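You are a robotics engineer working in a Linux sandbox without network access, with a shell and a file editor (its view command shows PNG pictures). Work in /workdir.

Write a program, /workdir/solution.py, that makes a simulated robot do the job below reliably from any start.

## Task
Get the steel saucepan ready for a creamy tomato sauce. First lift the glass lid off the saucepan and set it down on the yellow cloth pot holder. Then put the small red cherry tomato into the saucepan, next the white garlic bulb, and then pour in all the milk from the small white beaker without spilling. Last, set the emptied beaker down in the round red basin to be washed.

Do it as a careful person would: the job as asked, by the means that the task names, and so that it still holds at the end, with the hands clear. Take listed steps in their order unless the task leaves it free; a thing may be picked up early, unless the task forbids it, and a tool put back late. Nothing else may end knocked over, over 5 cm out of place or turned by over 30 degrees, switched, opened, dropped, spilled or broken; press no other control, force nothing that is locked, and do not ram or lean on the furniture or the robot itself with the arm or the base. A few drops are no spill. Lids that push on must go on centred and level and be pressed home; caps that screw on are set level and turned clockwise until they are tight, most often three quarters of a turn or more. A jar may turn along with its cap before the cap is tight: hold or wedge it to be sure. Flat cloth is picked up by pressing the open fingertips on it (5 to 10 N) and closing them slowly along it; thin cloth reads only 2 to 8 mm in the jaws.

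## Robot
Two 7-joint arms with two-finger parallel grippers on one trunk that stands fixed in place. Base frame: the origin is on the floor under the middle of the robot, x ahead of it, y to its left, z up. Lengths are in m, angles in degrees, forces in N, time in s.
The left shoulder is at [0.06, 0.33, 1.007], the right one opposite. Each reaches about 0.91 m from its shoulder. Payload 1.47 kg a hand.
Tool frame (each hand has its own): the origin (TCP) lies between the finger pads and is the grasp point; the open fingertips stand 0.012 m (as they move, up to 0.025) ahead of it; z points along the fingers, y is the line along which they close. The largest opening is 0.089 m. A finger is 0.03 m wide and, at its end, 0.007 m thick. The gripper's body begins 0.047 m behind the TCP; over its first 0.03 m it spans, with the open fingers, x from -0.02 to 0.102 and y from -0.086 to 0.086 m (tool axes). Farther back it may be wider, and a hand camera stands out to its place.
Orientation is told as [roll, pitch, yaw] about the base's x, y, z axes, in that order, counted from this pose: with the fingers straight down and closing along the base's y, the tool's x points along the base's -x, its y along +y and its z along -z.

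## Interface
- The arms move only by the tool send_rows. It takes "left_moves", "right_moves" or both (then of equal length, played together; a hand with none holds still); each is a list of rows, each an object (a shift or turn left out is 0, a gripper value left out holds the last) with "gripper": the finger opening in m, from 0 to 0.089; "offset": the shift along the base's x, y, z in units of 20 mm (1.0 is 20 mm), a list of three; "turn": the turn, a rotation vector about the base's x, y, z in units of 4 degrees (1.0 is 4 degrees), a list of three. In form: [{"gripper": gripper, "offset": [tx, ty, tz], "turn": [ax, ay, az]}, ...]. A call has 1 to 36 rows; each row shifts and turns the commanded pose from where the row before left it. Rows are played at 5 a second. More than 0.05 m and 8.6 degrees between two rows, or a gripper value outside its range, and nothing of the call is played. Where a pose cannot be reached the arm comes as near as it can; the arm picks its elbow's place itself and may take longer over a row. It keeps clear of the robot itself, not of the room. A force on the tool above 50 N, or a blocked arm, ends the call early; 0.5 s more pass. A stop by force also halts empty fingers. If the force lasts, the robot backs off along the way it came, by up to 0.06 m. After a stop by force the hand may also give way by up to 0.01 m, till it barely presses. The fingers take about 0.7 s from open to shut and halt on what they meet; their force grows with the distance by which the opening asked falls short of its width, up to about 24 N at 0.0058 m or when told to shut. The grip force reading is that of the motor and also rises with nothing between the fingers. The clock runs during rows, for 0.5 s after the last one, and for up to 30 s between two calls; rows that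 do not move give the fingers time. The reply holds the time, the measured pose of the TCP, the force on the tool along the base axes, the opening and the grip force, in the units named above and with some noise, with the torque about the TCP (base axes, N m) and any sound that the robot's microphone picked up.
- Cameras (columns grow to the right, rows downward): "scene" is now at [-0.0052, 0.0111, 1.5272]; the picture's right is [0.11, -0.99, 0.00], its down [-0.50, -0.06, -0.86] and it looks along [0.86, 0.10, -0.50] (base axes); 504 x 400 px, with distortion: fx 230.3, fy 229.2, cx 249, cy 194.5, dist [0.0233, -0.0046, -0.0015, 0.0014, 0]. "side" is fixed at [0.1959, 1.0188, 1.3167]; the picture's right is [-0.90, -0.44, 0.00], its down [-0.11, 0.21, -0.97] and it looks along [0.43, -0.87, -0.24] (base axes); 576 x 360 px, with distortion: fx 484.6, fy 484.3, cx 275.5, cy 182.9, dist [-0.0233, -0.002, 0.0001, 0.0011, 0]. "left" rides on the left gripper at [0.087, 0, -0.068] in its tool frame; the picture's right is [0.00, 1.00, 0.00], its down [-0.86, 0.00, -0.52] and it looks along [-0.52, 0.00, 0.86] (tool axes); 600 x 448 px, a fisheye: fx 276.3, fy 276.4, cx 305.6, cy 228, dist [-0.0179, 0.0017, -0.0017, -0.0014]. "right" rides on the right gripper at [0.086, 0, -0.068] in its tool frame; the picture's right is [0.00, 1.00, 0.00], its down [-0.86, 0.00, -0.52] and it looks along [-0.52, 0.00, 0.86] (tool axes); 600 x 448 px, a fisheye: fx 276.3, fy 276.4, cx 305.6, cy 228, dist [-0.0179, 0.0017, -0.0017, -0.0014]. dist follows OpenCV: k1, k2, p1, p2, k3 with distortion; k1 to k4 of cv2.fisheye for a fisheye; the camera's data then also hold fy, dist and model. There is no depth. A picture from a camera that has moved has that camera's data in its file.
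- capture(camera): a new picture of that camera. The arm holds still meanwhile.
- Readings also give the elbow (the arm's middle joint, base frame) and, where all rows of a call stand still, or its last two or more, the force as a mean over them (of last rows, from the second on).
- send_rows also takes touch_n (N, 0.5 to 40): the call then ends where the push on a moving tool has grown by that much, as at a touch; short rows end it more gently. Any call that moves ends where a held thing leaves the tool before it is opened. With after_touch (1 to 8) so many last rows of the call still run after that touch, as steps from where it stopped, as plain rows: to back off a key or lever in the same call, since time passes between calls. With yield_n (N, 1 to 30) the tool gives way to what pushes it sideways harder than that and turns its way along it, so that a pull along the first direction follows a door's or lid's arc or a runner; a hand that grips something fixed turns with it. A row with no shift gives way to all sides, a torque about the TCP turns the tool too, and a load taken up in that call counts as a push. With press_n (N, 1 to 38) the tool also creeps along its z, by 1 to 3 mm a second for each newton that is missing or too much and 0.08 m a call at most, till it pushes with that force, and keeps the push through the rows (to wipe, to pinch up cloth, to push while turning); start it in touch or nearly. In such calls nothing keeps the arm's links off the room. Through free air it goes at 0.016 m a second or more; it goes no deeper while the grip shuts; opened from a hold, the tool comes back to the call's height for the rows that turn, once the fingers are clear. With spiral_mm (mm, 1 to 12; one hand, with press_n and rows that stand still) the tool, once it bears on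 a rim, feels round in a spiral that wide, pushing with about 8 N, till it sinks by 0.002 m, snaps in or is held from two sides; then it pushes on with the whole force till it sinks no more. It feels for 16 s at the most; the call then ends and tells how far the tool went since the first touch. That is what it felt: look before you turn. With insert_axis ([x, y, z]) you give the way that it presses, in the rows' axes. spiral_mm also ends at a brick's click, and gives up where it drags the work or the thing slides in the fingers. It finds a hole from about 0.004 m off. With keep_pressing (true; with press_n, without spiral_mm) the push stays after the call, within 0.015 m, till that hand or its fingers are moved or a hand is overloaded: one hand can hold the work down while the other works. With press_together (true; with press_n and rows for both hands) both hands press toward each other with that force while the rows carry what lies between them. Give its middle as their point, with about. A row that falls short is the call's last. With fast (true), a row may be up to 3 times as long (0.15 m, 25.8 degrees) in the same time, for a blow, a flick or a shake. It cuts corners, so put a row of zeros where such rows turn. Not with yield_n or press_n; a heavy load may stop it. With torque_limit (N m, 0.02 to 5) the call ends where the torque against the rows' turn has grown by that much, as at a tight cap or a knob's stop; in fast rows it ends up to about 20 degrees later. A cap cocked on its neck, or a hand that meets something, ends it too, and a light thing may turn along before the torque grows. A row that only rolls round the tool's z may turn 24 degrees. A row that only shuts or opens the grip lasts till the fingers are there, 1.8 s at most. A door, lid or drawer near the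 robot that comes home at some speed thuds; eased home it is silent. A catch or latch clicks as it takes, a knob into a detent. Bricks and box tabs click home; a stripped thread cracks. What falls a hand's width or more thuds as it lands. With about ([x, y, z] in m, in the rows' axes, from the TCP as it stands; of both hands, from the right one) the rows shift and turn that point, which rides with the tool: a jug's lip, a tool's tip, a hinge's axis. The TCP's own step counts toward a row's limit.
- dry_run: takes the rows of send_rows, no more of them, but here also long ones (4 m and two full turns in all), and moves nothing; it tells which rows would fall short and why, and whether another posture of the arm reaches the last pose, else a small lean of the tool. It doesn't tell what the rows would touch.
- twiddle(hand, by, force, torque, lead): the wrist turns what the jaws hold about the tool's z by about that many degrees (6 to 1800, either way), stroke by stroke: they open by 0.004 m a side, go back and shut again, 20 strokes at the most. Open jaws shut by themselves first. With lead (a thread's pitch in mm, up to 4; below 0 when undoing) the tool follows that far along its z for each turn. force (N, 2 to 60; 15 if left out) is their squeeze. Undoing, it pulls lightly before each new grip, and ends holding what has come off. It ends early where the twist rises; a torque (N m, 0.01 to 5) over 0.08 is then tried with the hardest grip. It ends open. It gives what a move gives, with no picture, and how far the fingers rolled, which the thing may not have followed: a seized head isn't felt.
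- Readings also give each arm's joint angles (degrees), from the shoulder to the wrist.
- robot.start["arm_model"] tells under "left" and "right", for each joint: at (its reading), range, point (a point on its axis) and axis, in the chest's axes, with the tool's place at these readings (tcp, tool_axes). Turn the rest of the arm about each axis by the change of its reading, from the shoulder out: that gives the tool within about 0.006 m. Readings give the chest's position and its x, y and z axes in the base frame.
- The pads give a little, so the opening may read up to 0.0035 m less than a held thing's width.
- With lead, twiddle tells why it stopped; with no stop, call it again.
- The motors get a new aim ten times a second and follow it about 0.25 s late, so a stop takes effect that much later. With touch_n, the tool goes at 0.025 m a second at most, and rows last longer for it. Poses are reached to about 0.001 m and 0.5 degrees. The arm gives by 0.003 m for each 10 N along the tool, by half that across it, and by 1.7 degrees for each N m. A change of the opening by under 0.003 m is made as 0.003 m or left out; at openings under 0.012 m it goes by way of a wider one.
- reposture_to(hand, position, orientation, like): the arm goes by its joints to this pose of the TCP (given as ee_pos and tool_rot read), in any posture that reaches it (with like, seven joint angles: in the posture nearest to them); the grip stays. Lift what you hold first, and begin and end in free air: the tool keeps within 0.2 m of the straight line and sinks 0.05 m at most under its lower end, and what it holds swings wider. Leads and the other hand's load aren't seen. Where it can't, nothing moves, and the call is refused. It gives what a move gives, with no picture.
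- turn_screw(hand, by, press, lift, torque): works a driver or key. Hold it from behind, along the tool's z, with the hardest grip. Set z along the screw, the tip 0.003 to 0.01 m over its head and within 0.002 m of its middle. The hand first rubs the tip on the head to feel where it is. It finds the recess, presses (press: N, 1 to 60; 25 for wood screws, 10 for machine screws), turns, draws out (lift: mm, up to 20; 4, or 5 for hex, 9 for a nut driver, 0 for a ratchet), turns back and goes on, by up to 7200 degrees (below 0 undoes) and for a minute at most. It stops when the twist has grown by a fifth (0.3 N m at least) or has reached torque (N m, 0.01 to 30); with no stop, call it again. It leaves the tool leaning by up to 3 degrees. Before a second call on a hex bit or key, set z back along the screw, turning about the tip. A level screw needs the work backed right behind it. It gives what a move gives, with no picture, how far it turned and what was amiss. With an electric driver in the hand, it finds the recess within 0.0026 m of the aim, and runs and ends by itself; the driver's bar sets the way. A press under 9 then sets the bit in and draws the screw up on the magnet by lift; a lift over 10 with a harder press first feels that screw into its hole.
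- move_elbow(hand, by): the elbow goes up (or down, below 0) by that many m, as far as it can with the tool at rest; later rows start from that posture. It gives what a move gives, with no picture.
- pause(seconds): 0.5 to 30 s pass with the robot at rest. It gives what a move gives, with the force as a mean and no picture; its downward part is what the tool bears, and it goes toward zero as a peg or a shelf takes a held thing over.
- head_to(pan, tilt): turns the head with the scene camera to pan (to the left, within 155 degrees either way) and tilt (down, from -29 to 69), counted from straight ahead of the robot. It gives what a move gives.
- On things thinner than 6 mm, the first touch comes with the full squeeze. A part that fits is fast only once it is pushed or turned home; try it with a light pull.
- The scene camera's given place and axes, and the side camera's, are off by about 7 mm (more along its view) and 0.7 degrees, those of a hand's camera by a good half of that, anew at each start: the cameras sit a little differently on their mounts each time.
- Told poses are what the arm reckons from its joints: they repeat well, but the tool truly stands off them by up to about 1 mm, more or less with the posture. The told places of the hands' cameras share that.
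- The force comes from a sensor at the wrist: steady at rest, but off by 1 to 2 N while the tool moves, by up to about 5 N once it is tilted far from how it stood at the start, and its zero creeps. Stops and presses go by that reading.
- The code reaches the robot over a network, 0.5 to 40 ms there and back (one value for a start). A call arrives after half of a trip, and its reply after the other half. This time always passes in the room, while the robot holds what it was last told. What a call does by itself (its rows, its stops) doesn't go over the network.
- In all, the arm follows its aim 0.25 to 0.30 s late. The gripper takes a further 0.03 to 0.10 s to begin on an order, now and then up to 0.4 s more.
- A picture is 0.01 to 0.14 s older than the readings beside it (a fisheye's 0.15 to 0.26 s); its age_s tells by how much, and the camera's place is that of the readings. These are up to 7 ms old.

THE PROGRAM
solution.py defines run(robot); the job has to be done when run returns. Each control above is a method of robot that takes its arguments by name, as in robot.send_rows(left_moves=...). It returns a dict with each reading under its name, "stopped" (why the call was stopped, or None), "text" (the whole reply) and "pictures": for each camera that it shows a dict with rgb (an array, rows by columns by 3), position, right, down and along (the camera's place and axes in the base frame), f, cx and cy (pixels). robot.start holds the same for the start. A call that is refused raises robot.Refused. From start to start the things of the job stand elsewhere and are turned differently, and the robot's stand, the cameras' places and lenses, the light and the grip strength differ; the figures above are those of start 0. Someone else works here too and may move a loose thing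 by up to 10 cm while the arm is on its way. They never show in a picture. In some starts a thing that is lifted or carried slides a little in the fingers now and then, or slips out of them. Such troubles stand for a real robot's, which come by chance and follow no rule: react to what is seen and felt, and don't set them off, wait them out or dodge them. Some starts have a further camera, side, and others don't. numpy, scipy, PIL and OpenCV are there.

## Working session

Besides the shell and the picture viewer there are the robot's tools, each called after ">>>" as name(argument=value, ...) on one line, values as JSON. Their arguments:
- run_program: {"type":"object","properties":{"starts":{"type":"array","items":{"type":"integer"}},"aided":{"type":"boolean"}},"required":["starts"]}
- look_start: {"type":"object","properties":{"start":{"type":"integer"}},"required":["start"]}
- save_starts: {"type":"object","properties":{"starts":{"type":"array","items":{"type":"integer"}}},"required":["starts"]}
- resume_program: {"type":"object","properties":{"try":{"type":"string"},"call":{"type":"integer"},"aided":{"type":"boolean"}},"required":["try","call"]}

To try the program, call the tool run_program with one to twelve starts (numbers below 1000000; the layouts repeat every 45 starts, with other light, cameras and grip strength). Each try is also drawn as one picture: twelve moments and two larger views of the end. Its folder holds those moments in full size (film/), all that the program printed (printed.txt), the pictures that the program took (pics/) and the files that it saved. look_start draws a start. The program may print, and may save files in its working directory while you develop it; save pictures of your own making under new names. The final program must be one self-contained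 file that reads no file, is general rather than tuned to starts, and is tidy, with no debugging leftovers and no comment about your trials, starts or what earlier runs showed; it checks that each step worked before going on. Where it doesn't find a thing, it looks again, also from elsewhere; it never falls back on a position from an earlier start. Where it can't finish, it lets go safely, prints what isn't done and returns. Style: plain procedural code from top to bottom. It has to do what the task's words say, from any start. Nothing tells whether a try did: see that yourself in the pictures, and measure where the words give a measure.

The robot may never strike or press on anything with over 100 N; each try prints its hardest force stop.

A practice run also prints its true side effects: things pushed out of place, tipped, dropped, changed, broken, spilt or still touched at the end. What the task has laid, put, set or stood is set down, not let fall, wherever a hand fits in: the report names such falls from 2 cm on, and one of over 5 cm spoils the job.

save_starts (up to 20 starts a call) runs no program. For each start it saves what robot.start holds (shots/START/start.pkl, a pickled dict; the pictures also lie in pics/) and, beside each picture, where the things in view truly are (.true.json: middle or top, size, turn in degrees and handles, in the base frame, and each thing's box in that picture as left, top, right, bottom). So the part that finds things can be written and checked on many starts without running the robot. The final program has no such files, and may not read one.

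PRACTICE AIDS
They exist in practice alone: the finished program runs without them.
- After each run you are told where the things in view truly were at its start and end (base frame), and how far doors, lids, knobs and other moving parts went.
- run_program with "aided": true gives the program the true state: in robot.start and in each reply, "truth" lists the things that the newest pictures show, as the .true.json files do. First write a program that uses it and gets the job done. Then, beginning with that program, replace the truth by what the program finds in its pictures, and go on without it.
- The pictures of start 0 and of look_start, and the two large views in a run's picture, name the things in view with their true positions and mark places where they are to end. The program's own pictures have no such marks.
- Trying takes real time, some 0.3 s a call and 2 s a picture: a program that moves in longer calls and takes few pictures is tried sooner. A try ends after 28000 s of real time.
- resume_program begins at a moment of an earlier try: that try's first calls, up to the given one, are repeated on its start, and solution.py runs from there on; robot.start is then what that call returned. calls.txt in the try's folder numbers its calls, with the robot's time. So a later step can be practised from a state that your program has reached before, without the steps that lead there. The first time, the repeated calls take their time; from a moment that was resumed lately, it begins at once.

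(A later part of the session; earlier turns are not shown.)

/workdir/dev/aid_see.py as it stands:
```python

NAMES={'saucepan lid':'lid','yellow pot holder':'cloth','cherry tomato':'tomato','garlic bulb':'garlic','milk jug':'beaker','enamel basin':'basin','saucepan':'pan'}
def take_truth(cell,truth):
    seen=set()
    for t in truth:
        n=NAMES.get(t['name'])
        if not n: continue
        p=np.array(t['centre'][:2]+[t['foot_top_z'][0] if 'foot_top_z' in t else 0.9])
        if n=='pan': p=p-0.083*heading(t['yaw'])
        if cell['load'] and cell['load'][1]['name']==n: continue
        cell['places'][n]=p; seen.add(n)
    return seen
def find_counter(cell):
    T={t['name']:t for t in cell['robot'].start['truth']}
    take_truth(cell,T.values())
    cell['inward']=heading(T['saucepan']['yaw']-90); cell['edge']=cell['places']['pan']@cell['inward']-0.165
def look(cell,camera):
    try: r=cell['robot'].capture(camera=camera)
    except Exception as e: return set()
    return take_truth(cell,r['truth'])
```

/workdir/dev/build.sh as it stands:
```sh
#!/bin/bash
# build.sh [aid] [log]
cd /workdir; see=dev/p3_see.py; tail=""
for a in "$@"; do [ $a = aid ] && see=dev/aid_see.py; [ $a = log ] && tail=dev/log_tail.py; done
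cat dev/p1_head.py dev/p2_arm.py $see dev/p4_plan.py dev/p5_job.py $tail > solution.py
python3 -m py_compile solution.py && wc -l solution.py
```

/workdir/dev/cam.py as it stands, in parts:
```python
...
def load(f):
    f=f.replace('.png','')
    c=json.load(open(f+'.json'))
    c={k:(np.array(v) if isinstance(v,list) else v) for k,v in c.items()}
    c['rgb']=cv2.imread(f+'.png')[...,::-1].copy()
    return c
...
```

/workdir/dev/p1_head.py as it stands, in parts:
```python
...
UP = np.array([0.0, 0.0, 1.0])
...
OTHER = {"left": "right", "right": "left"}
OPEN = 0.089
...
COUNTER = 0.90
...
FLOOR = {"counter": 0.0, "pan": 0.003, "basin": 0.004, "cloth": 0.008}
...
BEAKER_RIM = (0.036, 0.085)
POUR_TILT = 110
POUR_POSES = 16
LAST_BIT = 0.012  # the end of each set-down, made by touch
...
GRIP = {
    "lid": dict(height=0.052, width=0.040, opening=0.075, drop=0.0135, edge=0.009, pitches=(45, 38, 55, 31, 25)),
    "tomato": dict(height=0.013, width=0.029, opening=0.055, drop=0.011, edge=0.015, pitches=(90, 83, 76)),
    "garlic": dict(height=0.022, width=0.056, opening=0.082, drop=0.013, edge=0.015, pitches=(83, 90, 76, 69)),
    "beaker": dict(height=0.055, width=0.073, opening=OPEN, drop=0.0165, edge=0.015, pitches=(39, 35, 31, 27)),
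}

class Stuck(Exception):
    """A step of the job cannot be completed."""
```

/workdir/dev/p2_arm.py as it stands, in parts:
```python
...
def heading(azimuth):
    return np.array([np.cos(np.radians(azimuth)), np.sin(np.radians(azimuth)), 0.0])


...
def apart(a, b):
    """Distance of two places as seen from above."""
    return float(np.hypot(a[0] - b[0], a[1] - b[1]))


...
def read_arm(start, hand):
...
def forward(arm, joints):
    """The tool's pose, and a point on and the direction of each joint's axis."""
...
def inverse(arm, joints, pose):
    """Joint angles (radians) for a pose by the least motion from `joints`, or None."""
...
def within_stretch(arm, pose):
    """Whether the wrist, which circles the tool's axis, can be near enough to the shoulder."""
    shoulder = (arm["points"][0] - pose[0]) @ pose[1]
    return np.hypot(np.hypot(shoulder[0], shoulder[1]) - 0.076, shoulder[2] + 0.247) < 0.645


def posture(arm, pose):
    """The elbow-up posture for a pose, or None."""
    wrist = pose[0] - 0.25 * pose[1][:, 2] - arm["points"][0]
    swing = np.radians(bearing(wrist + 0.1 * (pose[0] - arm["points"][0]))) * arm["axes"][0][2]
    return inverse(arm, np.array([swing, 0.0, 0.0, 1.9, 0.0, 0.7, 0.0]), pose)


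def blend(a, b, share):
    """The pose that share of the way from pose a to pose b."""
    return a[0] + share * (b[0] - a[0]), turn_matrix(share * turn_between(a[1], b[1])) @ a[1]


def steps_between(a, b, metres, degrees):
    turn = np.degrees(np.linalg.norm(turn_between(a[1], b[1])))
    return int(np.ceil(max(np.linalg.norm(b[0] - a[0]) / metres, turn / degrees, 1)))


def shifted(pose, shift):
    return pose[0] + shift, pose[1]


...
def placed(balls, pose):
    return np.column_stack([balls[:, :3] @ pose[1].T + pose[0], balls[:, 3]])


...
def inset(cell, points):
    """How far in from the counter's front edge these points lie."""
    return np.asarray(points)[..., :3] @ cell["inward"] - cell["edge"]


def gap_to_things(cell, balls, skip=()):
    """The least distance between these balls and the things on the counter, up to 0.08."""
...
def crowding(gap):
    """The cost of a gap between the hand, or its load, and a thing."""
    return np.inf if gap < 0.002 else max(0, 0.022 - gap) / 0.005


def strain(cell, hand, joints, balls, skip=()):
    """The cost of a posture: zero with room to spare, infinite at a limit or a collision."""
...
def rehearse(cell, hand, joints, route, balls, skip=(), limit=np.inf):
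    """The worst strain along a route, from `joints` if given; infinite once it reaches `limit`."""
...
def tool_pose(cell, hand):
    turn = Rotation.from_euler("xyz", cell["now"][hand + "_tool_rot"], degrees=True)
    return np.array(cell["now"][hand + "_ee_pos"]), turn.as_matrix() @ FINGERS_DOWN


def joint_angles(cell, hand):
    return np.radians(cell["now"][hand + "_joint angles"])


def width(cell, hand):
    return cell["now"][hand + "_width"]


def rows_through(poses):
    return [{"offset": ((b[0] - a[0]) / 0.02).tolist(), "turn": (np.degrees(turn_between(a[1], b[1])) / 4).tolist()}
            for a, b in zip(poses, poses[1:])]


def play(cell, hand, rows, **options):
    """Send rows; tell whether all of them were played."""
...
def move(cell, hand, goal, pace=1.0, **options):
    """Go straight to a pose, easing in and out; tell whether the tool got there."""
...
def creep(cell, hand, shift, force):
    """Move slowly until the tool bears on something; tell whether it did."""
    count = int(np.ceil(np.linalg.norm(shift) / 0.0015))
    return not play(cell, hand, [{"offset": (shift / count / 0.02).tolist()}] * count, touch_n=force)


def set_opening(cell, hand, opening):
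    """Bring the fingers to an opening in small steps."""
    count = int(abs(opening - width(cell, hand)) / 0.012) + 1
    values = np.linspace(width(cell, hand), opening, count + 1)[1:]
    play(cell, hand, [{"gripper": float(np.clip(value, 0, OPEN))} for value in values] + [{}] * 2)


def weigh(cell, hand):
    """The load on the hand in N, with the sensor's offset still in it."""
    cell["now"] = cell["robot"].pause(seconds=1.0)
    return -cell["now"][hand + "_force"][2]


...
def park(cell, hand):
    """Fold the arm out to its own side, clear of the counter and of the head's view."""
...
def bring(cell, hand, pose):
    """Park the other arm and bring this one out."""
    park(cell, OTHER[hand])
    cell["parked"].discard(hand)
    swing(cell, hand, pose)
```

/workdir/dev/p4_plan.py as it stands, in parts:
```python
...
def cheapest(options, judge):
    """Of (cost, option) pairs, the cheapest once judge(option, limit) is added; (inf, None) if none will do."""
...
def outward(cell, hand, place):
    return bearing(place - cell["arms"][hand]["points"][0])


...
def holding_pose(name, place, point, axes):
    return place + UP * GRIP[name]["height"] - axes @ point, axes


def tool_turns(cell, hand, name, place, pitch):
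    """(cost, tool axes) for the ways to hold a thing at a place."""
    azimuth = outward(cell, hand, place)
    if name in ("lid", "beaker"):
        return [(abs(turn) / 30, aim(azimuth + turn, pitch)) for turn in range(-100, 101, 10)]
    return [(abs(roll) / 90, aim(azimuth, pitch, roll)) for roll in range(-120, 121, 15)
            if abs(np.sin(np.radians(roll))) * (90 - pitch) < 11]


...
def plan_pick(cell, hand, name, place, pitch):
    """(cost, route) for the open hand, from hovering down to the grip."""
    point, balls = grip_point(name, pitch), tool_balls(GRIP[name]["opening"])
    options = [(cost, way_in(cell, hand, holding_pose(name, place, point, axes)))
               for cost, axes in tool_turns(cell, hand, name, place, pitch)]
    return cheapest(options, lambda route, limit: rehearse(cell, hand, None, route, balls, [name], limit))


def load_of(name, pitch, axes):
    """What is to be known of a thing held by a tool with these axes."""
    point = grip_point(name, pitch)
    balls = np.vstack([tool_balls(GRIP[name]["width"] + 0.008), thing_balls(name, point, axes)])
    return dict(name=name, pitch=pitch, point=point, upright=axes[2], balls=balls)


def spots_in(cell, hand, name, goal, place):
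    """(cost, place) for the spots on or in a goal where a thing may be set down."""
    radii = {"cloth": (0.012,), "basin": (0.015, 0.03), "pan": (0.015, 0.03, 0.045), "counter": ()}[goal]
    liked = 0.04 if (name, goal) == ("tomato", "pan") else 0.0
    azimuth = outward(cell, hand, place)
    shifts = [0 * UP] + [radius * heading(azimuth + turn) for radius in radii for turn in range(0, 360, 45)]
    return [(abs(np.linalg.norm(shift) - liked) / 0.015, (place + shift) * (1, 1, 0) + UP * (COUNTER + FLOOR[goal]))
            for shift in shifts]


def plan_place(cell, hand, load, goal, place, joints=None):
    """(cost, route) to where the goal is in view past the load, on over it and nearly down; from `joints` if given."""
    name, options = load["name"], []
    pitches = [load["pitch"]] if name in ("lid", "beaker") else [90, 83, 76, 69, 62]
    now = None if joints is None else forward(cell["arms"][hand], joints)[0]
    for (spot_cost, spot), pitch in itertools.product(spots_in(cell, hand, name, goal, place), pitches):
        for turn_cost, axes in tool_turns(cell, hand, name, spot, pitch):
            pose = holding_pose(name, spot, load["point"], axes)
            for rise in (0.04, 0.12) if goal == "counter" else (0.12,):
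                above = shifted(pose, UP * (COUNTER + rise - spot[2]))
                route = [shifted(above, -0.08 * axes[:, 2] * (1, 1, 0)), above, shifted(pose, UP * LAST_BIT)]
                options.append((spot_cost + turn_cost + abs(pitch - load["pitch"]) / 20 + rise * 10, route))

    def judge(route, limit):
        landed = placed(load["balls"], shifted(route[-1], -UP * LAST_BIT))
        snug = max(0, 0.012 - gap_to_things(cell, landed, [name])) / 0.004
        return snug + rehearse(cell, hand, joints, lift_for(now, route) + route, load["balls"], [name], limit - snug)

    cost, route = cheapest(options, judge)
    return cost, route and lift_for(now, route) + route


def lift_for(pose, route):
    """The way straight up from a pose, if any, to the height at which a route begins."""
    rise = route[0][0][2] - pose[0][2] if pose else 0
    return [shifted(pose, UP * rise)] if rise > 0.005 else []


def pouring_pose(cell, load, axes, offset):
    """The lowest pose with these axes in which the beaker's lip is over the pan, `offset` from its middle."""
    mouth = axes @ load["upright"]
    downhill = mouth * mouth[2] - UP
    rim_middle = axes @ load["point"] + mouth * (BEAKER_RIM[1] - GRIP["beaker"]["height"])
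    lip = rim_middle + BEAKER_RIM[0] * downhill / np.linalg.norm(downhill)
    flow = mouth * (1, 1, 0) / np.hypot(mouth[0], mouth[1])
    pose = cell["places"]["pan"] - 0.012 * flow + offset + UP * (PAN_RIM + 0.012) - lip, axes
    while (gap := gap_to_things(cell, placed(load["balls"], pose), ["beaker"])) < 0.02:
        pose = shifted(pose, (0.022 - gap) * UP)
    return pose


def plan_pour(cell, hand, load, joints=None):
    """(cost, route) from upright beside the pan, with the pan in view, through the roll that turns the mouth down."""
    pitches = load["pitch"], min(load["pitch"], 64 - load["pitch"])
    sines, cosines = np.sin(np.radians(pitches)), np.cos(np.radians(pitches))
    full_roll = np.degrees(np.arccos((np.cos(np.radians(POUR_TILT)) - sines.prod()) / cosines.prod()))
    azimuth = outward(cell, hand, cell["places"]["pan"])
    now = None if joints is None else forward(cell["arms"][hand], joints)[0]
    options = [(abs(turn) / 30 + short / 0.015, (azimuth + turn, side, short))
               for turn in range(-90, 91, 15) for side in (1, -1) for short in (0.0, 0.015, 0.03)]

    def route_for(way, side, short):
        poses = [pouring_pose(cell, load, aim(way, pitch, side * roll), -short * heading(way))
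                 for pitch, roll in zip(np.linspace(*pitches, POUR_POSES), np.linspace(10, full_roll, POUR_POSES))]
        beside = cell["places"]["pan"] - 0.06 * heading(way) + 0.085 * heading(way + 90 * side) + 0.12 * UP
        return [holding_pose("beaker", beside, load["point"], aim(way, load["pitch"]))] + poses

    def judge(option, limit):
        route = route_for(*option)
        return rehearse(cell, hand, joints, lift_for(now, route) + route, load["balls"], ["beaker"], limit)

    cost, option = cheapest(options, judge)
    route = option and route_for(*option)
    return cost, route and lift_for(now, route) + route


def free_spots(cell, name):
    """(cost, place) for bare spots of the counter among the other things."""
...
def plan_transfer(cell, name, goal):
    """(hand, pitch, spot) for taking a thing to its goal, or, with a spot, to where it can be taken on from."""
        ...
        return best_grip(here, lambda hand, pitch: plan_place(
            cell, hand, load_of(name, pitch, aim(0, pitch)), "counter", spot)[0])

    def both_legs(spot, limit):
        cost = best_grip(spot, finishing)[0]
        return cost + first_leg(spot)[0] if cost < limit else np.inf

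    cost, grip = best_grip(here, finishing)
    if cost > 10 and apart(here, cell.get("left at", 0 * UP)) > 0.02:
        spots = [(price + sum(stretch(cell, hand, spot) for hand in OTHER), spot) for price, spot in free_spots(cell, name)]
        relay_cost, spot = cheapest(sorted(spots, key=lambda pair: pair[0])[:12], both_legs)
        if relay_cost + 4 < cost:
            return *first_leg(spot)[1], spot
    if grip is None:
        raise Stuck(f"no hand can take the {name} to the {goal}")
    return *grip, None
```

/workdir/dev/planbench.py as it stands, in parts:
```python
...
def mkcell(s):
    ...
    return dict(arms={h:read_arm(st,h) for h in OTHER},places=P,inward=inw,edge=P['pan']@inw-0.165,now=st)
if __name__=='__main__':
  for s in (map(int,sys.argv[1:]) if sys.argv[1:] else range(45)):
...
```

```bash
cd /workdir && sed -i 's/ and apart(here, cell.get("left at", 0 \* UP)) > 0.02:/:/' dev/p4_plan.py && python3 - <<'E'
p='dev/planbench.py'; s=open(p).read()
i=s.index("if __name__")
s=s[:i].replace("now=st)","now=st,poured=False)")+'''def disturb(c,n,rng):
    P=c['places']; R={'lid':.09,'pan':.09,'basin':.13,'cloth':.1,'beaker':.04,'garlic':.03,'tomato':.015}
    for _ in range(100):
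        d=heading(rng.uniform(0,360))*rng.uniform(.05,.1); q=P[n]+d
        if inset(c,q)>min(R[n],.08)+.005 and all(apart(q,P[o])>R[n]+R[o]+.005 for o in P if o!=n and apart(P[o],P[n])>.02):
            for o in [o for o in P if apart(P[o],P[n])<.02]: P[o]=P[o]+d
            return '%s%s'%(n,np.round(d[:2],2))
if __name__=='__main__':
  for s in (map(int,sys.argv[1:]) if sys.argv[1:] else range(45)):
    c=mkcell(s%45);P=c['places'];t=time.time();o=[]
    if s>=45:
        rng=np.random.default_rng(s); o.append(str(disturb(c,rng.choice(['tomato','garlic','beaker','beaker','basin','cloth','pan']),rng)))
    for n,g in [('lid','cloth'),('tomato','pan'),('garlic','pan'),('beaker','basin')]:
      for k in range(4):
        try: h,p,spot=plan_transfer(c,n,g)
        except Stuck as e: o.append('STUCK '+n); break
        c1,rt=plan_pick(c,h,n,P[n],p); l=load_of(n,p,rt[-1][1]); arm=c['arms'][h]
        q=posture(arm,rt[0])
        def follow(q,rt):
            for a,b in zip([forward(arm,q)[0]]+rt,rt):
                m=steps_between(a,b,.02,10)
                for i in range(1,m+1): q=inverse(arm,q,blend(a,b,i/m))
            return q
        q=follow(q,rt+[shifted(rt[-1],.035*UP)]); txt='%s %s%d %.1f'%(n[:3],h[0],p,c1)
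        if n=='beaker' and not c['poured'] and spot is None:
            c3,rt=plan_pour(c,h,l,q); txt+=' pour %.1f'%c3
            if rt: q=follow(q,rt+rt[-1:-POUR_POSES-2:-1]); c['poured']=True
        c2,rt=plan_place(c,h,l,g if spot is None else 'counter',P[g] if spot is None else spot,q); txt+=' %s %.1f'%('>' if spot is None else 'RELAY',c2)
        if rt is None: o.append(txt+' NOROUTE'); break
        P[n]=rt[-1][0]+rt[-1][1]@l['point']-UP*(GRIP[n]['height']+LAST_BIT); o.append(txt+(' r%.0f'%(apart(P[n],P[g])*1e3) if spot is None else ''))
        if spot is None: break
    print(s,' | '.join(o),'%.0fs'%(time.time()-t),flush=True)
'''
open(p,'w').write(s)
E
export OMP_NUM_THREADS=1; (timeout 560 python3 dev/planbench.py $(seq 0 2 44) > /tmp/b0.txt 2>&1 &) ; timeout 560 python3 dev/planbench.py $(seq 1 2 43) > /tmp/b1.txt 2>&1; sort -n /tmp/b0.txt /tmp/b1.txt
```

```text
0 lid r31 0.3 > 2.2 r0 | tom r90 0.0 RELAY 1.5 | tom l76 0.0 > 4.6 r30 | gar l76 0.0 > 9.0 r15 | bea l39 0.0 pour 0.9 > 2.3 r0 59s
1 lid r31 0.4 > 2.2 r0 | tom r90 0.0 RELAY 1.7 | tom l83 0.0 > 5.0 r30 | gar l69 0.3 > inf NOROUTE | bea l39 0.0 pour 0.8 > 1.8 r0 66s
2 lid r45 0.0 > 1.2 r0 | tom l76 2.0 > inf NOROUTE | gar l83 0.6 > inf NOROUTE | bea r39 0.0 pour 0.3 > 1.8 r0 36s
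3 lid r31 0.4 > 2.2 r0 | tom r90 0.0 RELAY 0.4 | tom l76 0.3 > 4.6 r30 | gar l90 0.3 > 9.1 r15 | bea l39 0.0 pour 0.8 > 1.8 r0 59s
4 lid l38 0.0 > 2.1 r0 | tom r90 0.0 RELAY 0.4 | tom l76 0.2 > 4.6 r30 | gar l83 0.0 > 8.9 r15 | bea l39 0.0 pour 0.9 > 1.8 r0 71s
5 lid r38 0.0 > 1.2 r0 | tom l90 2.8 > 5.4 r30 | gar l83 0.0 > 8.9 r15 | bea r39 0.0 pour 0.7 > 1.8 r0 39s
6 lid r25 0.1 > 1.6 r0 | tom l76 1.9 > inf NOROUTE | gar l76 0.0 > 7.1 r0 | bea l39 0.0 pour 0.3 > 2.7 r0 39s
7 lid r38 0.0 > 1.2 r0 | tom l76 1.7 > inf NOROUTE | gar l83 0.0 > 6.9 r0 | bea r39 0.0 pour 0.7 > 1.8 r0 35s
8 lid r31 0.4 > 2.2 r0 | tom l76 0.0 > 4.6 r30 | gar l83 1.2 > 8.9 r15 | bea l39 0.0 pour 0.8 > 1.8 r0 48s
9 lid r38 0.0 > 1.2 r0 | tom l76 0.3 > 4.6 r30 | gar l69 0.0 > 9.1 r15 | bea r39 0.0 pour 0.7 > 1.8 r0 43s
10 lid r38 0.0 > 1.2 r0 | tom l76 1.3 > inf NOROUTE | gar l83 0.2 > 6.9 r0 | bea r39 0.0 pour 0.7 > 1.8 r0 34s
11 lid r38 0.0 > 1.2 r0 | tom l76 0.3 > 4.6 r30 | gar l69 1.2 > inf NOROUTE | bea r39 0.0 pour 0.7 > 1.8 r0 47s
12 lid r31 0.4 > 2.2 r0 | tom l76 0.4 > inf NOROUTE | gar l83 0.5 > inf NOROUTE | bea l39 0.0 pour 0.8 > 1.9 r0 35s
13 lid r38 0.0 > 1.2 r0 | tom l76 1.1 > inf NOROUTE | gar l83 0.2 > inf NOROUTE | bea r39 0.0 pour 0.7 > 1.8 r0 35s
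14 lid l45 0.0 > 1.2 r0 | tom l76 0.0 > 4.6 r30 | gar l83 0.0 > 8.9 r15 | bea l39 1.9 pour 0.5 > 1.8 r0 44s
15 lid r31 0.4 > 2.2 r0 | tom r90 0.0 RELAY 1.9 | tom l83 0.3 > 5.0 r30 | gar l83 0.0 > 8.9 r15 | bea l39 0.0 pour 0.8 > 1.8 r0 65s
16 lid r45 0.0 > 1.2 r0 | tom r90 0.0 RELAY 0.4 | tom l76 0.6 > inf NOROUTE | gar l83 1.5 > 6.9 r0 | bea r39 0.0 pour 0.2 > 1.9 r0 46s
17 lid r38 0.0 > 1.2 r0 | tom l83 0.5 > inf NOROUTE | gar l69 1.2 > inf NOROUTE | bea r39 0.0 pour 0.7 > 1.9 r0 29s
18 lid r31 0.4 > 2.2 r0 | tom l76 2.2 > inf NOROUTE | gar l83 0.0 > 6.9 r0 | bea l39 0.0 pour 0.8 > 3.0 r0 41s
19 lid r38 0.0 > 1.2 r0 | tom r83 0.0 RELAY 2.3 | tom l83 1.8 > 5.0 r30 | gar l83 0.0 > 8.9 r15 | bea r39 0.0 pour 0.7 > 1.9 r0 53s
20 lid r45 0.0 > 1.2 r0 | tom l76 1.1 > inf NOROUTE | gar l83 2.6 > 6.9 r0 | bea r39 0.0 pour 0.2 > 1.9 r0 32s
21 lid r38 0.0 > 1.2 r0 | tom r90 0.0 RELAY 0.4 | tom l76 0.5 > 4.6 r30 | gar l83 0.2 > 8.9 r15 | bea r39 0.0 pour 0.7 > 1.8 r0 41s
22 lid r38 0.0 > 1.2 r0 | tom l76 0.0 > 4.6 r30 | gar l69 1.8 > inf NOROUTE | bea r35 0.0 pour 0.4 > 5.7 r0 44s
23 lid r31 0.4 > 2.2 r0 | tom l76 0.0 > 4.6 r30 | gar l83 0.5 > 8.9 r15 | bea l39 0.0 pour 0.8 > 1.8 r0 44s
```

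```bash
cd /workdir && cat > /tmp/dbg.py <<'E'
import sys; sys.argv=sys.argv[:1]; __name__='x'
exec(open('dev/planbench.py').read())
for s in (2,12):
    c=mkcell(s);P=c['places']; P['lid']=P['cloth']+UP*.008
    print({k:np.round(v[:2],3).tolist() for k,v in P.items()})
    n='tomato';h='left';p=76
    c1,rt=plan_pick(c,h,n,P[n],p); l=load_of(n,p,rt[-1][1]); arm=c['arms'][h]; q=posture(arm,rt[0])
    def follow(q,rt,show=False):
        for a,b in zip([forward(arm,q)[0]]+rt,rt):
            m=steps_between(a,b,.02,10)
            for i in range(1,m+1):
                q=inverse(arm,q,blend(a,b,i/m))
                if show: print(np.round(blend(a,b,i/m)[0],3),q is not None and np.round(np.degrees(q)),strain(c,h,q,l['balls'],[n]),round(gap_to_things(c,placed(l['balls'],blend(a,b,i/m)),[n]),4))
                if q is None: return
        return q
    q=follow(q,rt+[shifted(rt[-1],.035*UP)])
    c2,r2=plan_place(c,h,l,'pan',P['pan']); print(c2)
    follow(q,lift_for(forward(arm,q)[0],r2)+r2,True)
E
python3 /tmp/dbg.py
```

```text
{'lid': [0.719, -0.355], 'cloth': [0.719, -0.355], 'tomato': [0.581, -0.226], 'garlic': [0.582, -0.131], 'beaker': [0.568, 0.02], 'basin': [0.81, -0.103], 'pan': [0.68, 0.17]}
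4.575595331254856
[ 0.578 -0.223  0.981] False inf 0.0502
{'lid': [0.719, -0.255], 'cloth': [0.719, -0.255], 'tomato': [0.582, -0.186], 'garlic': [0.61, -0.094], 'beaker': [0.544, 0.116], 'basin': [0.827, -0.004], 'pan': [0.68, 0.27]}
4.5752908799167695
[ 0.579 -0.183  0.981] [45. 45. -0. 53.  0. 67. -0.] 0.9837813617652879 0.0495
[ 0.579 -0.183  0.998] [45. 46. -0. 49.  0. 71. -0.] 1.3029668688462384 0.059
[ 0.579 -0.183  1.015] [45. 48. -0. 44.  0. 75. -0.] 1.7709452307450941 0.07
[ 0.579 -0.183  1.031] [45. 50. -0. 36.  0. 79. -0.] inf 0.08
[ 0.579 -0.183  1.048] False inf 0.08
```

```bash
cd /workdir && python3 - <<'E'
p='dev/p4_plan.py'; s=open(p).read()
i=s.index('def spots_in'); j=s.index('def pouring_pose')
s=s[:i]+'''def plan_lift(cell, hand, load, joints):
    """(cost, route) that raises a load to where it passes over the other things."""
    pose = forward(cell["arms"][hand], joints)[0]
    rise = max(0, TRAVEL_HEIGHT - foot_of(load, pose)[2]) * UP
    back = -heading(outward(cell, hand, pose[0]))
    options = [(pull / 0.05, [shifted(pose, rise + pull * back)]) for pull in (0.0, 0.025, 0.05, 0.075)]
    return cheapest(options, lambda route, limit: rehearse(cell, hand, joints, route, load["balls"], [load["name"]], limit))


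def spots_in(cell, hand, name, goal, place):
    """(cost, place) for the spots on or in a goal where a thing may be set down; the tomato leaves room for the garlic."""
    radii = {"cloth": (0.012,), "basin": (0.015, 0.03), "pan": (0.01, 0.02, 0.035, 0.045), "counter": ()}[goal]
    liked = 0.045 if (name, goal) == ("tomato", "pan") else 0.0
    azimuth = outward(cell, hand, place)
    shifts = [0 * UP] + [radius * heading(azimuth + turn) for radius in radii for turn in range(0, 360, 45)]
    return [(abs(np.linalg.norm(shift) - liked) / 0.012, (place + shift) * (1, 1, 0) + UP * (COUNTER + FLOOR[goal]))
            for shift in shifts]


def plan_place(cell, hand, load, goal, place, joints=None):
    """(cost, route) to where the goal is in view past the load, on over it and nearly down; from `joints` if given."""
    name, options = load["name"], []
    pitches = [load["pitch"]] if name in ("lid", "beaker") else [90, 83, 76, 69, 62]
    for (cost, spot), pitch in itertools.product(spots_in(cell, hand, name, goal, place), pitches):
        for turn_cost, axes in tool_turns(cell, hand, name, spot, pitch):
            pose = holding_pose(name, spot, load["point"], axes)
            tight = crowding(gap_to_things(cell, placed(load["balls"], pose), [name]))
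            above = shifted(pose, UP * (TRAVEL_HEIGHT - spot[2]))
            route = [shifted(above, -0.08 * axes[:, 2] * (1, 1, 0)), above, shifted(pose, UP * LAST_BIT)]
            options.append((cost + turn_cost + abs(pitch - load["pitch"]) / 40 + 1.5 * tight, (tight, route)))

    def judge(option, limit):
        tight, route = option
        return max(0, rehearse(cell, hand, joints, route, load["balls"], [name], limit + tight) - tight)

    cost, option = cheapest(options, judge)
    return cost, option and option[1]


'''+s[j:]
s=s.replace('''    now = None if joints is None else forward(cell["arms"][hand], joints)[0]
    options = [(abs(turn) / 30 + short''','''    options = [(abs(turn) / 30 + short''')
s=s.replace('''        route = route_for(*option)
        return rehearse(cell, hand, joints, lift_for(now, route) + route, load["balls"], ["beaker"], limit)

    cost, option = cheapest(options, judge)
    route = option and route_for(*option)
    return cost, route and lift_for(now, route) + route
''','''        return rehearse(cell, hand, joints, route_for(*option), load["balls"], ["beaker"], limit)

    cost, option = cheapest(options, judge)
    return cost, option and route_for(*option)
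''')
s=s.replace('+ 0.12 * UP\n','+ (TRAVEL_HEIGHT - COUNTER) * UP\n')
s=s.replace('''def tool_turns(''','''def foot_of(load, pose):
    return pose[0] + pose[1] @ load["point"] - UP * GRIP[load["name"]]["height"]


def tool_turns(''')
open(p,'w').write(s)
p='dev/p1_head.py'; s=open(p).read()
s=s.replace('POUR_TILT = 110','TRAVEL_HEIGHT = COUNTER + 0.12\nPOUR_TILT = 110').replace('opening=0.082, drop=0.013','opening=0.082, drop=0.010')
open(p,'w').write(s)
p='dev/planbench.py'; s=open(p).read()
s=s.replace("q=follow(q,rt+[shifted(rt[-1],.035*UP)]); txt='%s %s%d %.1f'%(n[:3],h[0],p,c1)","q=follow(q,rt+[shifted(rt[-1],.025*UP)]); txt='%s %s%d %.1f'%(n[:3],h[0],p,c1)\n        c1,rt=plan_lift(c,h,l,q)\n        if not rt: o.append(txt+' NOLIFT'); break\n        q=follow(q,rt); txt+='/%.1f'%c1")
s=s.replace("        P[n]=rt[-1][0]","        txt+=' g%.0f p%.0f'%(1e3*gap_to_things(c,placed(l['balls'],shifted(rt[-1],-UP*LAST_BIT)),[n]),np.degrees(np.arcsin(-rt[-1][1][2,2])))\n        P[n]=rt[-1][0]")
open(p,'w').write(s)
E
export OMP_NUM_THREADS=1; python3 -m cProfile -s tottime dev/planbench.py 0 2 | head -30
```

```text
0 lid r31 0.3/1.8 > 1.0 g51 p31 r0 | tom r90 0.0/0.0 RELAY 0.2 g28 p83 | tom l83 0.0/0.5 > 4.4 g9 p62 r45 | gar l76 0.0/1.1 > 6.0 g3 p90 r0 | bea l39 0.0/0.0 pour 0.9 > 3.0 g20 p39 r15 42s
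2 lid r45 0.0/1.3 > 0.0 g67 p45 r0 | tom l76 2.0 NOLIFT | gar l83 0.7/1.6 > 6.0 g3 p90 r0 | bea r39 0.0/0.0 pour 0.3 > 1.7 g20 p39 r15 25s
         11233304 function calls (11218447 primitive calls) in 68.870 seconds

   Ordered by: internal time

   ncalls  tottime  percall  cumtime  percall filename:lineno(function)
    81776   26.094    0.000   41.592    0.001 <string>:203(gap_to_things)
  1395046    5.666    0.000    5.666    0.000 {method 'reduce' of 'numpy.ufunc' objects}
   336817    4.664    0.000    4.664    0.000 {Rodrigues}
    16815    2.982    0.000    5.220    0.000 <string>:102(forward)
   137341    2.265    0.000    2.572    0.000 _function_base_impl.py:1391(diff)
   603088    2.152    0.000    2.152    0.000 {built-in method numpy.array}
    77290    2.102    0.000    3.999    0.000 <string>:187(placed)
   137341    1.786    0.000    1.786    0.000 _methods.py:98(_clip)
       66    1.775    0.027   45.956    0.696 <string>:470(plan_place)
    65581    1.721    0.000    4.486    0.000 <string>:85(aim)
    81776    1.310    0.000    1.631    0.000 _shape_base_impl.py:628(column_stack)
   836911    0.978    0.000    4.818    0.000 {method 'max' of 'numpy.ndarray' objects}
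    62803    0.876    0.000    0.876    0.000 <string>:409(holding_pose)
     5857    0.803    0.000    5.018    0.001 <string>:417(tool_turns)
     4677    0.761    0.000    7.435    0.002 <string>:113(inverse)
   137341    0.644    0.000    2.992    0.000 fromnumeric.py:2241(clip)
   411640    0.541    0.000    2.359    0.000 {method 'any' of 'numpy.ndarray' objects}
   836911    0.510    0.000    3.840    0.000 _methods.py:41(_amax)
     7238    0.379    0.000    1.253    0.000 numeric.py:1556(cross)
     7237    0.346    0.000    0.660    0.000 _linalg.py:382(solve)
   656705    0.342    0.000    0.342    0.000 {method 'append' of 'list' objects}
   318702    0.317    0.000    4.380    0.000 <string>:63(turn_matrix)
    43428    0.317    0.000    0.463    0.000 numeric.py:1420(normalize_axis_tuple)
```

```bash
cd /workdir && python3 - <<'E'
p='dev/p4_plan.py'; s=open(p).read()
i=s.index('def plan_place'); j=s.index('def pouring_pose')
s=s[:i]+'''def plan_place(cell, hand, load, goal, place, joints=None):
    """(cost, route) to where the goal is in view past the load, on over it and nearly down; from `joints` if given."""
    name, options = load["name"], []
    pitches = [load["pitch"]] if name in ("lid", "beaker") else [90, 83, 76, 69, 62]
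    skip = [name, "tomato"] if goal == "pan" else [name]
    for (cost, spot), pitch in itertools.product(spots_in(cell, hand, name, goal, place), pitches):
        for turn_cost, axes in tool_turns(cell, hand, name, spot, pitch):
            near = holding_pose(name, spot + UP * LAST_BIT, load["point"], axes)
            above = holding_pose(name, spot + UP * (TRAVEL_HEIGHT - spot[2]), load["point"], axes)
            if within_stretch(cell["arms"][hand], above):
                tight = crowding(gap_to_things(cell, placed(load["balls"], shifted(near, -0.004 * UP)), skip))
                extra = turn_cost + abs(pitch - load["pitch"]) / 40 + 1.5 * tight
                if (name, goal) == ("garlic", "pan"):
                    extra += 15 * max(0, 1 - np.hypot(*((cell["places"]["tomato"] - spot) @ axes)[:2] / (0.05, 0.065)))
                route = [shifted(above, -0.08 * axes[:, 2] * (1, 1, 0)), above, near]
                options.append((cost + extra, (tight, route)))

    def judge(option, limit):
        tight, route = option
        return max(0, rehearse(cell, hand, joints, route, load["balls"], skip, limit + tight) - tight)

    cost, option = cheapest(options, judge)
    return cost, option and option[1]


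'''+s[j:]
s=s.replace('''    return cheapest(options, lambda route, limit: rehearse(cell, hand, None, route, balls, [name], limit))''','''    return cheapest(options, lambda route, limit: rehearse(
        cell, hand, None, route + [shifted(route[-1], FIRST_LIFT * UP), route[0]], balls, [name], limit))''')
open(p,'w').write(s)
p='dev/p1_head.py'; s=open(p).read()
s=s.replace('POUR_TILT = 110','FIRST_LIFT = 0.025\nPOUR_TILT = 110')
open(p,'w').write(s)
E
cat > dev/p5_job.py <<'E'


# ---------------------------------------------------------------- handling things

def holds(cell, hand, name):
    return abs(width(cell, hand) - GRIP[name]["width"]) < 0.008 and cell["now"][hand + "_grip_force"] > 1.2


def close_on(cell, hand, name):
    """Shut the fingers on a thing; on the soft tomato only until they bear lightly."""
    if name != "tomato":
        set_opening(cell, hand, GRIP[name]["width"] + 0.007)
        play(cell, hand, [{"gripper": 0.0}] + [{}] * 3)
        return
    for opening in np.arange(0.029, 0.024, -0.001):
        set_opening(cell, hand, opening + 0.005)
        set_opening(cell, hand, opening)
        if cell["now"][hand + "_grip_force"] > 3.0:
            return


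def back_off(cell, hand, distance=0.05):
    """Draw the open hand back along its fingers, then up to where it overlooks the things."""
    pose = tool_pose(cell, hand)
    if pose[0][2] < COUNTER + 0.155:
        if distance:
            pose = shifted(pose, -distance * pose[1][:, 2])
            move(cell, hand, pose, pace=0.6)
        move(cell, hand, shifted(pose, UP * max(0.03, COUNTER + 0.16 - pose[0][2])))


def carry(cell, hand, route, pace=0.6, **options):
    """Follow a route with the load; raise Slipped if the hand loses it. Tell whether it got through."""
    for pose in route:
        arrived = move(cell, hand, pose, pace, **options)
        check_hold(cell, hand)
        if not arrived:
            return False
    return True


def check_hold(cell, hand):
    load = cell["load"]
    if not holds(cell, hand, load["name"]):
        cell["load"] = None
        cell["places"][load["name"]] = foot_of(load, tool_pose(cell, hand)) * (1, 1, 0) + UP * COUNTER
        set_opening(cell, hand, GRIP[load["name"]]["opening"] if width(cell, hand) > 0.1 else GRIP[load["name"]]["width"])
        back_off(cell, hand, 0.0)
        raise Setback(f"the {load['name']} slipped out")


def pick_up(cell, name, hand, pitch):
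    """Grip a thing, watching it on the way in, and lift it clear of the others."""
    place = cell["places"][name]
    route = plan_pick(cell, hand, name, place, pitch)[1]
    bring(cell, hand, route[0])
    set_opening(cell, hand, GRIP[name]["opening"])
    for pose, options in (route[1], {"touch_n": 8}), (route[2], {"touch_n": 5}), (None, None):
        seen = look(cell, hand)
        shift = cell["places"][name] - place
        if name not in seen or np.linalg.norm(shift) > 0.02:
            back_off(cell, hand)
            raise Setback(f"the {name} is not where it was")
        if pose and not move(cell, hand, shifted(pose, shift), 0.6, **options):
            back_off(cell, hand)
            raise Setback(f"the hand met something on its way to the {name}")
    tare = weigh(cell, hand)
    close_on(cell, hand, name)
    if not holds(cell, hand, name):
        set_opening(cell, hand, GRIP[name]["opening"])
        back_off(cell, hand)
        raise Setback(f"the fingers missed the {name}")
    load = cell["load"] = dict(load_of(name, pitch, route[-1][1]), hand=hand)
    carry(cell, hand, [shifted(tool_pose(cell, hand), FIRST_LIFT * UP)], pace=0.4)
    load["weight"] = weigh(cell, hand) - tare
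    route = plan_lift(cell, hand, load, joint_angles(cell, hand))[1]
    if route is None or not carry(cell, hand, route):
        raise Setback(f"the {name} cannot be lifted there")


def come_to(cell, hand, goal, plan, last):
    """Carry the load along plan(), all but its `last` poses, until the goal is seen where it was planned for.

    Return those last poses."""
    for _ in range(4):
        place = cell["places"][goal]
        route = plan(place)[1]
        if route is None or not carry(cell, hand, route[:-last]):
            break
        if goal in look(cell, hand):
            shift = cell["places"][goal] - place
            if np.linalg.norm(shift) < 0.012:
                return [shifted(pose, shift) for pose in route[-last:]]
        elif goal not in look(cell, "scene"):
            break
    raise Setback(f"the {cell['load']['name']} cannot be brought to the {goal}")


def set_down(cell, hand, route, goal):
    """Lower the load along a route until it stands, let go and draw back."""
    load = cell["load"]
    if not carry(cell, hand, route[:-1]):
        raise Setback(f"the hand did not get through with the {load['name']}")
    if carry(cell, hand, route[-1:], pace=0.5, touch_n=5):
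        creep(cell, hand, -UP * (LAST_BIT + 0.006), 3)
        check_hold(cell, hand)
    pose = tool_pose(cell, hand)
    if pose[0][2] > route[-1][0][2] + 0.006:
        carry(cell, hand, route[-2:-1])
        raise Setback(f"the {load['name']} met something on its way down")
    cell["places"][load["name"]] = foot_of(load, pose) * (1, 1, 0) + UP * (COUNTER + FLOOR[goal])
    set_opening(cell, hand, min(OPEN, width(cell, hand) + (0.009 if goal == "pan" else 0.025)))
    cell["load"] = None
    back_off(cell, hand, 0.0 if goal == "pan" else 0.05)


def put_aside(cell, spot=None):
    """Set the load down on the counter, at `spot` or else on a bare spot nearby."""
    load = cell["load"]
    hand, joints = load["hand"], joint_angles(cell, load["hand"])
    here = tool_pose(cell, hand)[0]
    spots = sorted(free_spots(cell, load["name"]), key=lambda pair: pair[0] + apart(pair[1], here) / 0.1)
    for place in ([] if spot is None else [spot]) + [place for _, place in spots[:20]]:
        route = plan_place(cell, hand, load, "counter", place, joints)[1]
        if route:
            return set_down(cell, hand, route, "counter")
    raise Stuck(f"there is no room to set the {load['name']} down")


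def pour(cell, hand):
    """Empty the held beaker into the pan, and check by its weight that the milk has left it."""
    load = cell["load"]
    route = come_to(cell, hand, "pan", lambda _: plan_pour(cell, hand, load, joint_angles(cell, hand)), POUR_POSES)
    upright = tool_pose(cell, hand)
    before = weigh(cell, hand)
    poses = [blend(a, b, share) for a, b in zip(route, route[1:]) for share in np.arange(5) / 5] + route[-1:]
    for _ in range(2):
        tipped = carry(cell, hand, route[:1]) and play(cell, hand, rows_through(poses) + [{}] * 15)
        check_hold(cell, hand)
        at = int(np.argmin([steps_between(pose, tool_pose(cell, hand), 0.002, 0.5) for pose in poses]))
        play(cell, hand, rows_through([tool_pose(cell, hand)] + poses[at::-2]))
        carry(cell, hand, [upright])
        left = load["weight"] - before + weigh(cell, hand)
        print("weights", load["weight"], left)
        if tipped and left < 0.8:
            cell["poured"] = True
            return
    raise Stuck("the milk does not all leave the beaker")


# ---------------------------------------------------------------- the job

def lies_in(cell, name, goal):
    room = {"cloth": 0.025, "pan": 0.075, "basin": 0.06}[goal]
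    return apart(cell["places"][name], cell["places"][goal]) < room


def transfer(cell, name, goal):
    """Take a thing to its goal, the beaker by way of the pan, until a picture shows it there."""
    hand = None
    for _ in range(10):
        try:
            hand, pitch, spot = plan_transfer(cell, name, goal)
            pick_up(cell, name, hand, pitch)
            if spot is not None:
                put_aside(cell, spot)
            else:
                if name == "beaker" and not cell["poured"]:
                    pour(cell, hand)
                set_down(cell, hand, come_to(cell, hand, goal, lambda place: plan_place(
                    cell, hand, cell["load"], goal, place, joint_angles(cell, hand)), 2), goal)
        except Setback as setback:
            print(f"Trying again: {setback}.")
            if cell["load"]:
                put_aside(cell)
        find(cell, [name, goal], hand)
        if lies_in(cell, name, goal):
            return
    raise Stuck(f"the {name} does not get to the {goal}")


def run(robot):
    cell = dict(robot=robot, now=robot.start, arms={hand: read_arm(robot.start, hand) for hand in OTHER},
                places={}, parked=set(), load=None, poured=False)
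    steps = [("lid", "cloth"), ("tomato", "pan"), ("garlic", "pan"), ("beaker", "basin")]
    try:
        find_counter(cell)
        for hand in OTHER:
            park(cell, hand)
        find(cell, ["pan", "lid", "cloth", "basin", "beaker", "garlic", "tomato"])
        while steps:
            transfer(cell, *steps[0])
            steps.pop(0)
    except (Stuck, robot.Refused) as trouble:
        print(f"Giving up: {trouble}. Not done: {steps}")
        if cell["load"]:
            put_aside(cell)
    for hand in OTHER:
        park(cell, hand)
    look(cell, "scene")
E
python3 - <<'E'
p='/workdir/dev/p1_head.py'; s=open(p).read()
s=s.replace('''class Stuck(Exception):''','''class Setback(Exception):
    """An attempt has failed, and another may be made."""


class Stuck(Exception):''')
open(p,'w').write(s)
p='/workdir/dev/aid_see.py'; s=open(p).read()
s+='''def find(cell,names,hand=None):
    if hand and set(names)<=look(cell,hand): return
    for h in OTHER: park(cell,h)
    if not set(names)<=look(cell,'scene'): print('not seen',names)
'''
s=s.replace("cell['load'][1]['name']","cell['load']['name']")
open(p,'w').write(s)
E
dev/build.sh aid log; export OMP_NUM_THREADS=1; (timeout 1500 python3 dev/planbench.py $(seq 0 2 44) > /tmp/b0.txt 2>&1 &) ; (timeout 1500 python3 dev/planbench.py $(seq 1 2 43) > /tmp/b1.txt 2>&1 &); sleep 240; sort -n /tmp/b0.txt /tmp/b1.txt
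```

```text
842 solution.py
0 lid r31 0.6/1.8 > 1.0 g51 p31 r0 | tom r90 0.0/0.0 RELAY 0.2 g28 p83 | tom l83 0.0/0.5 > 4.3 g9 p62 r45 | gar l76 0.1/1.1 > 5.6 g2 p90 r10 | bea l39 0.0/0.0 pour 0.9 > 1.4 g11 p39 r0 42s
1 lid r31 0.6/1.8 > 1.0 g33 p31 r0 | tom r90 0.0/0.0 RELAY 0.3 g26 p83 | tom l83 0.0/0.0 > 4.3 g9 p62 r45 | gar l69 0.6/1.5 > 5.5 g3 p90 r10 | bea l39 0.0/0.0 pour 0.8 > 1.3 g17 p39 r15 40s
2 lid r45 0.0/1.3 > 0.0 g67 p45 r0 | tom r90 0.0/0.0 RELAY 0.7 g22 p83 | tom l83 1.6/1.5 > 4.3 g9 p62 r45 | gar l83 0.7/1.6 > 5.6 g1 p90 r10 | bea r39 0.0/0.0 pour 0.3 > 1.2 g20 p39 r15 48s
3 lid r31 0.6/1.8 > 1.0 g60 p31 r0 | tom r90 0.0/0.0 RELAY 0.0 g18 p90 | tom l76 0.3/0.5 > 4.1 g9 p62 r45 | gar l83 0.5/0.0 > 5.6 g1 p90 r10 | bea l39 0.0/0.0 pour 0.8 > 1.2 g20 p39 r15 46s
4 lid l38 0.0/1.2 > 0.9 g37 p38 r0 | tom r90 0.0/0.0 RELAY 0.0 g24 p90 | tom l83 0.2/0.5 > 4.3 g9 p62 r45 | gar l83 0.0/0.0 > 5.6 g1 p90 r10 | bea l39 0.0/0.0 pour 0.9 > 1.2 g20 p39 r15 53s
5 lid r38 0.0/1.3 > 0.0 g68 p38 r0 | tom l90 2.8/0.2 > 4.6 g9 p62 r45 | gar l83 0.0/0.5 > 5.6 g1 p90 r10 | bea r39 0.0/0.0 pour 0.7 > 1.2 g20 p39 r15 23s
6 lid r25 0.3/1.5 > 0.4 g56 p25 r0 | tom r90 0.0/0.0 RELAY 2.5 g15 p76 | tom l90 3.5/3.0 > 4.6 g9 p62 r45 | gar l76 0.0/0.6 > 6.2 g-0 p83 r10 | bea l39 0.0/0.0 pour 0.3 > 1.7 g11 p39 r0 44s
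7 lid r38 0.0/1.3 > 0.0 g60 p38 r0 | tom r90 0.0/0.0 RELAY 0.9 g23 p62 | tom l90 1.3/0.5 > 4.6 g9 p62 r45 | gar l83 0.0/0.5 > 5.6 g1 p90 r10 | bea r39 0.0/0.0 pour 0.7 > 1.2 g17 p39 r15 59s
8 lid r31 0.6/1.8 > 1.0 g60 p31 r0 | tom l76 0.0/0.7 > 4.1 g9 p62 r45 | gar l83 0.9/0.0 > 5.6 g1 p90 r10 | bea l39 0.0/0.0 pour 0.8 > 1.2 g20 p39 r15 29s
9 lid r38 0.0/1.3 > 0.0 g60 p38 r0 | tom l76 0.3/0.7 > 4.1 g9 p62 r45 | gar l69 0.0/0.9 > 5.5 g3 p90 r10 | bea r39 0.0/0.0 pour 0.7 > 1.2 g17 p39 r15 22s
10 lid r38 0.0/1.3 > 0.0 g80 p38 r0 | tom l76 1.7/2.7 > 4.1 g9 p62 r45 | gar l83 0.2/0.1 > 5.6 g1 p90 r10 | bea r39 0.0/0.0 pour 0.7 > 1.2 g20 p39 r15 19s
11 lid r38 0.0/1.3 > 0.0 g61 p38 r0 | tom l90 0.3/0.5 > 4.6 g9 p62 r45 | gar l69 1.6/2.6 > 5.5 g3 p90 r10 | bea r39 0.0/0.0 pour 0.7 > 1.2 g20 p39 r15 21s
13 lid r38 0.0/1.3 > 0.0 g68 p38 r0 | tom l76 1.2/2.1 > 4.1 g9 p62 r45 | gar l83 0.2/1.2 > 5.6 g1 p90 r10 | bea r39 0.0/0.0 pour 0.7 > 1.2 g20 p39 r15 20s
```

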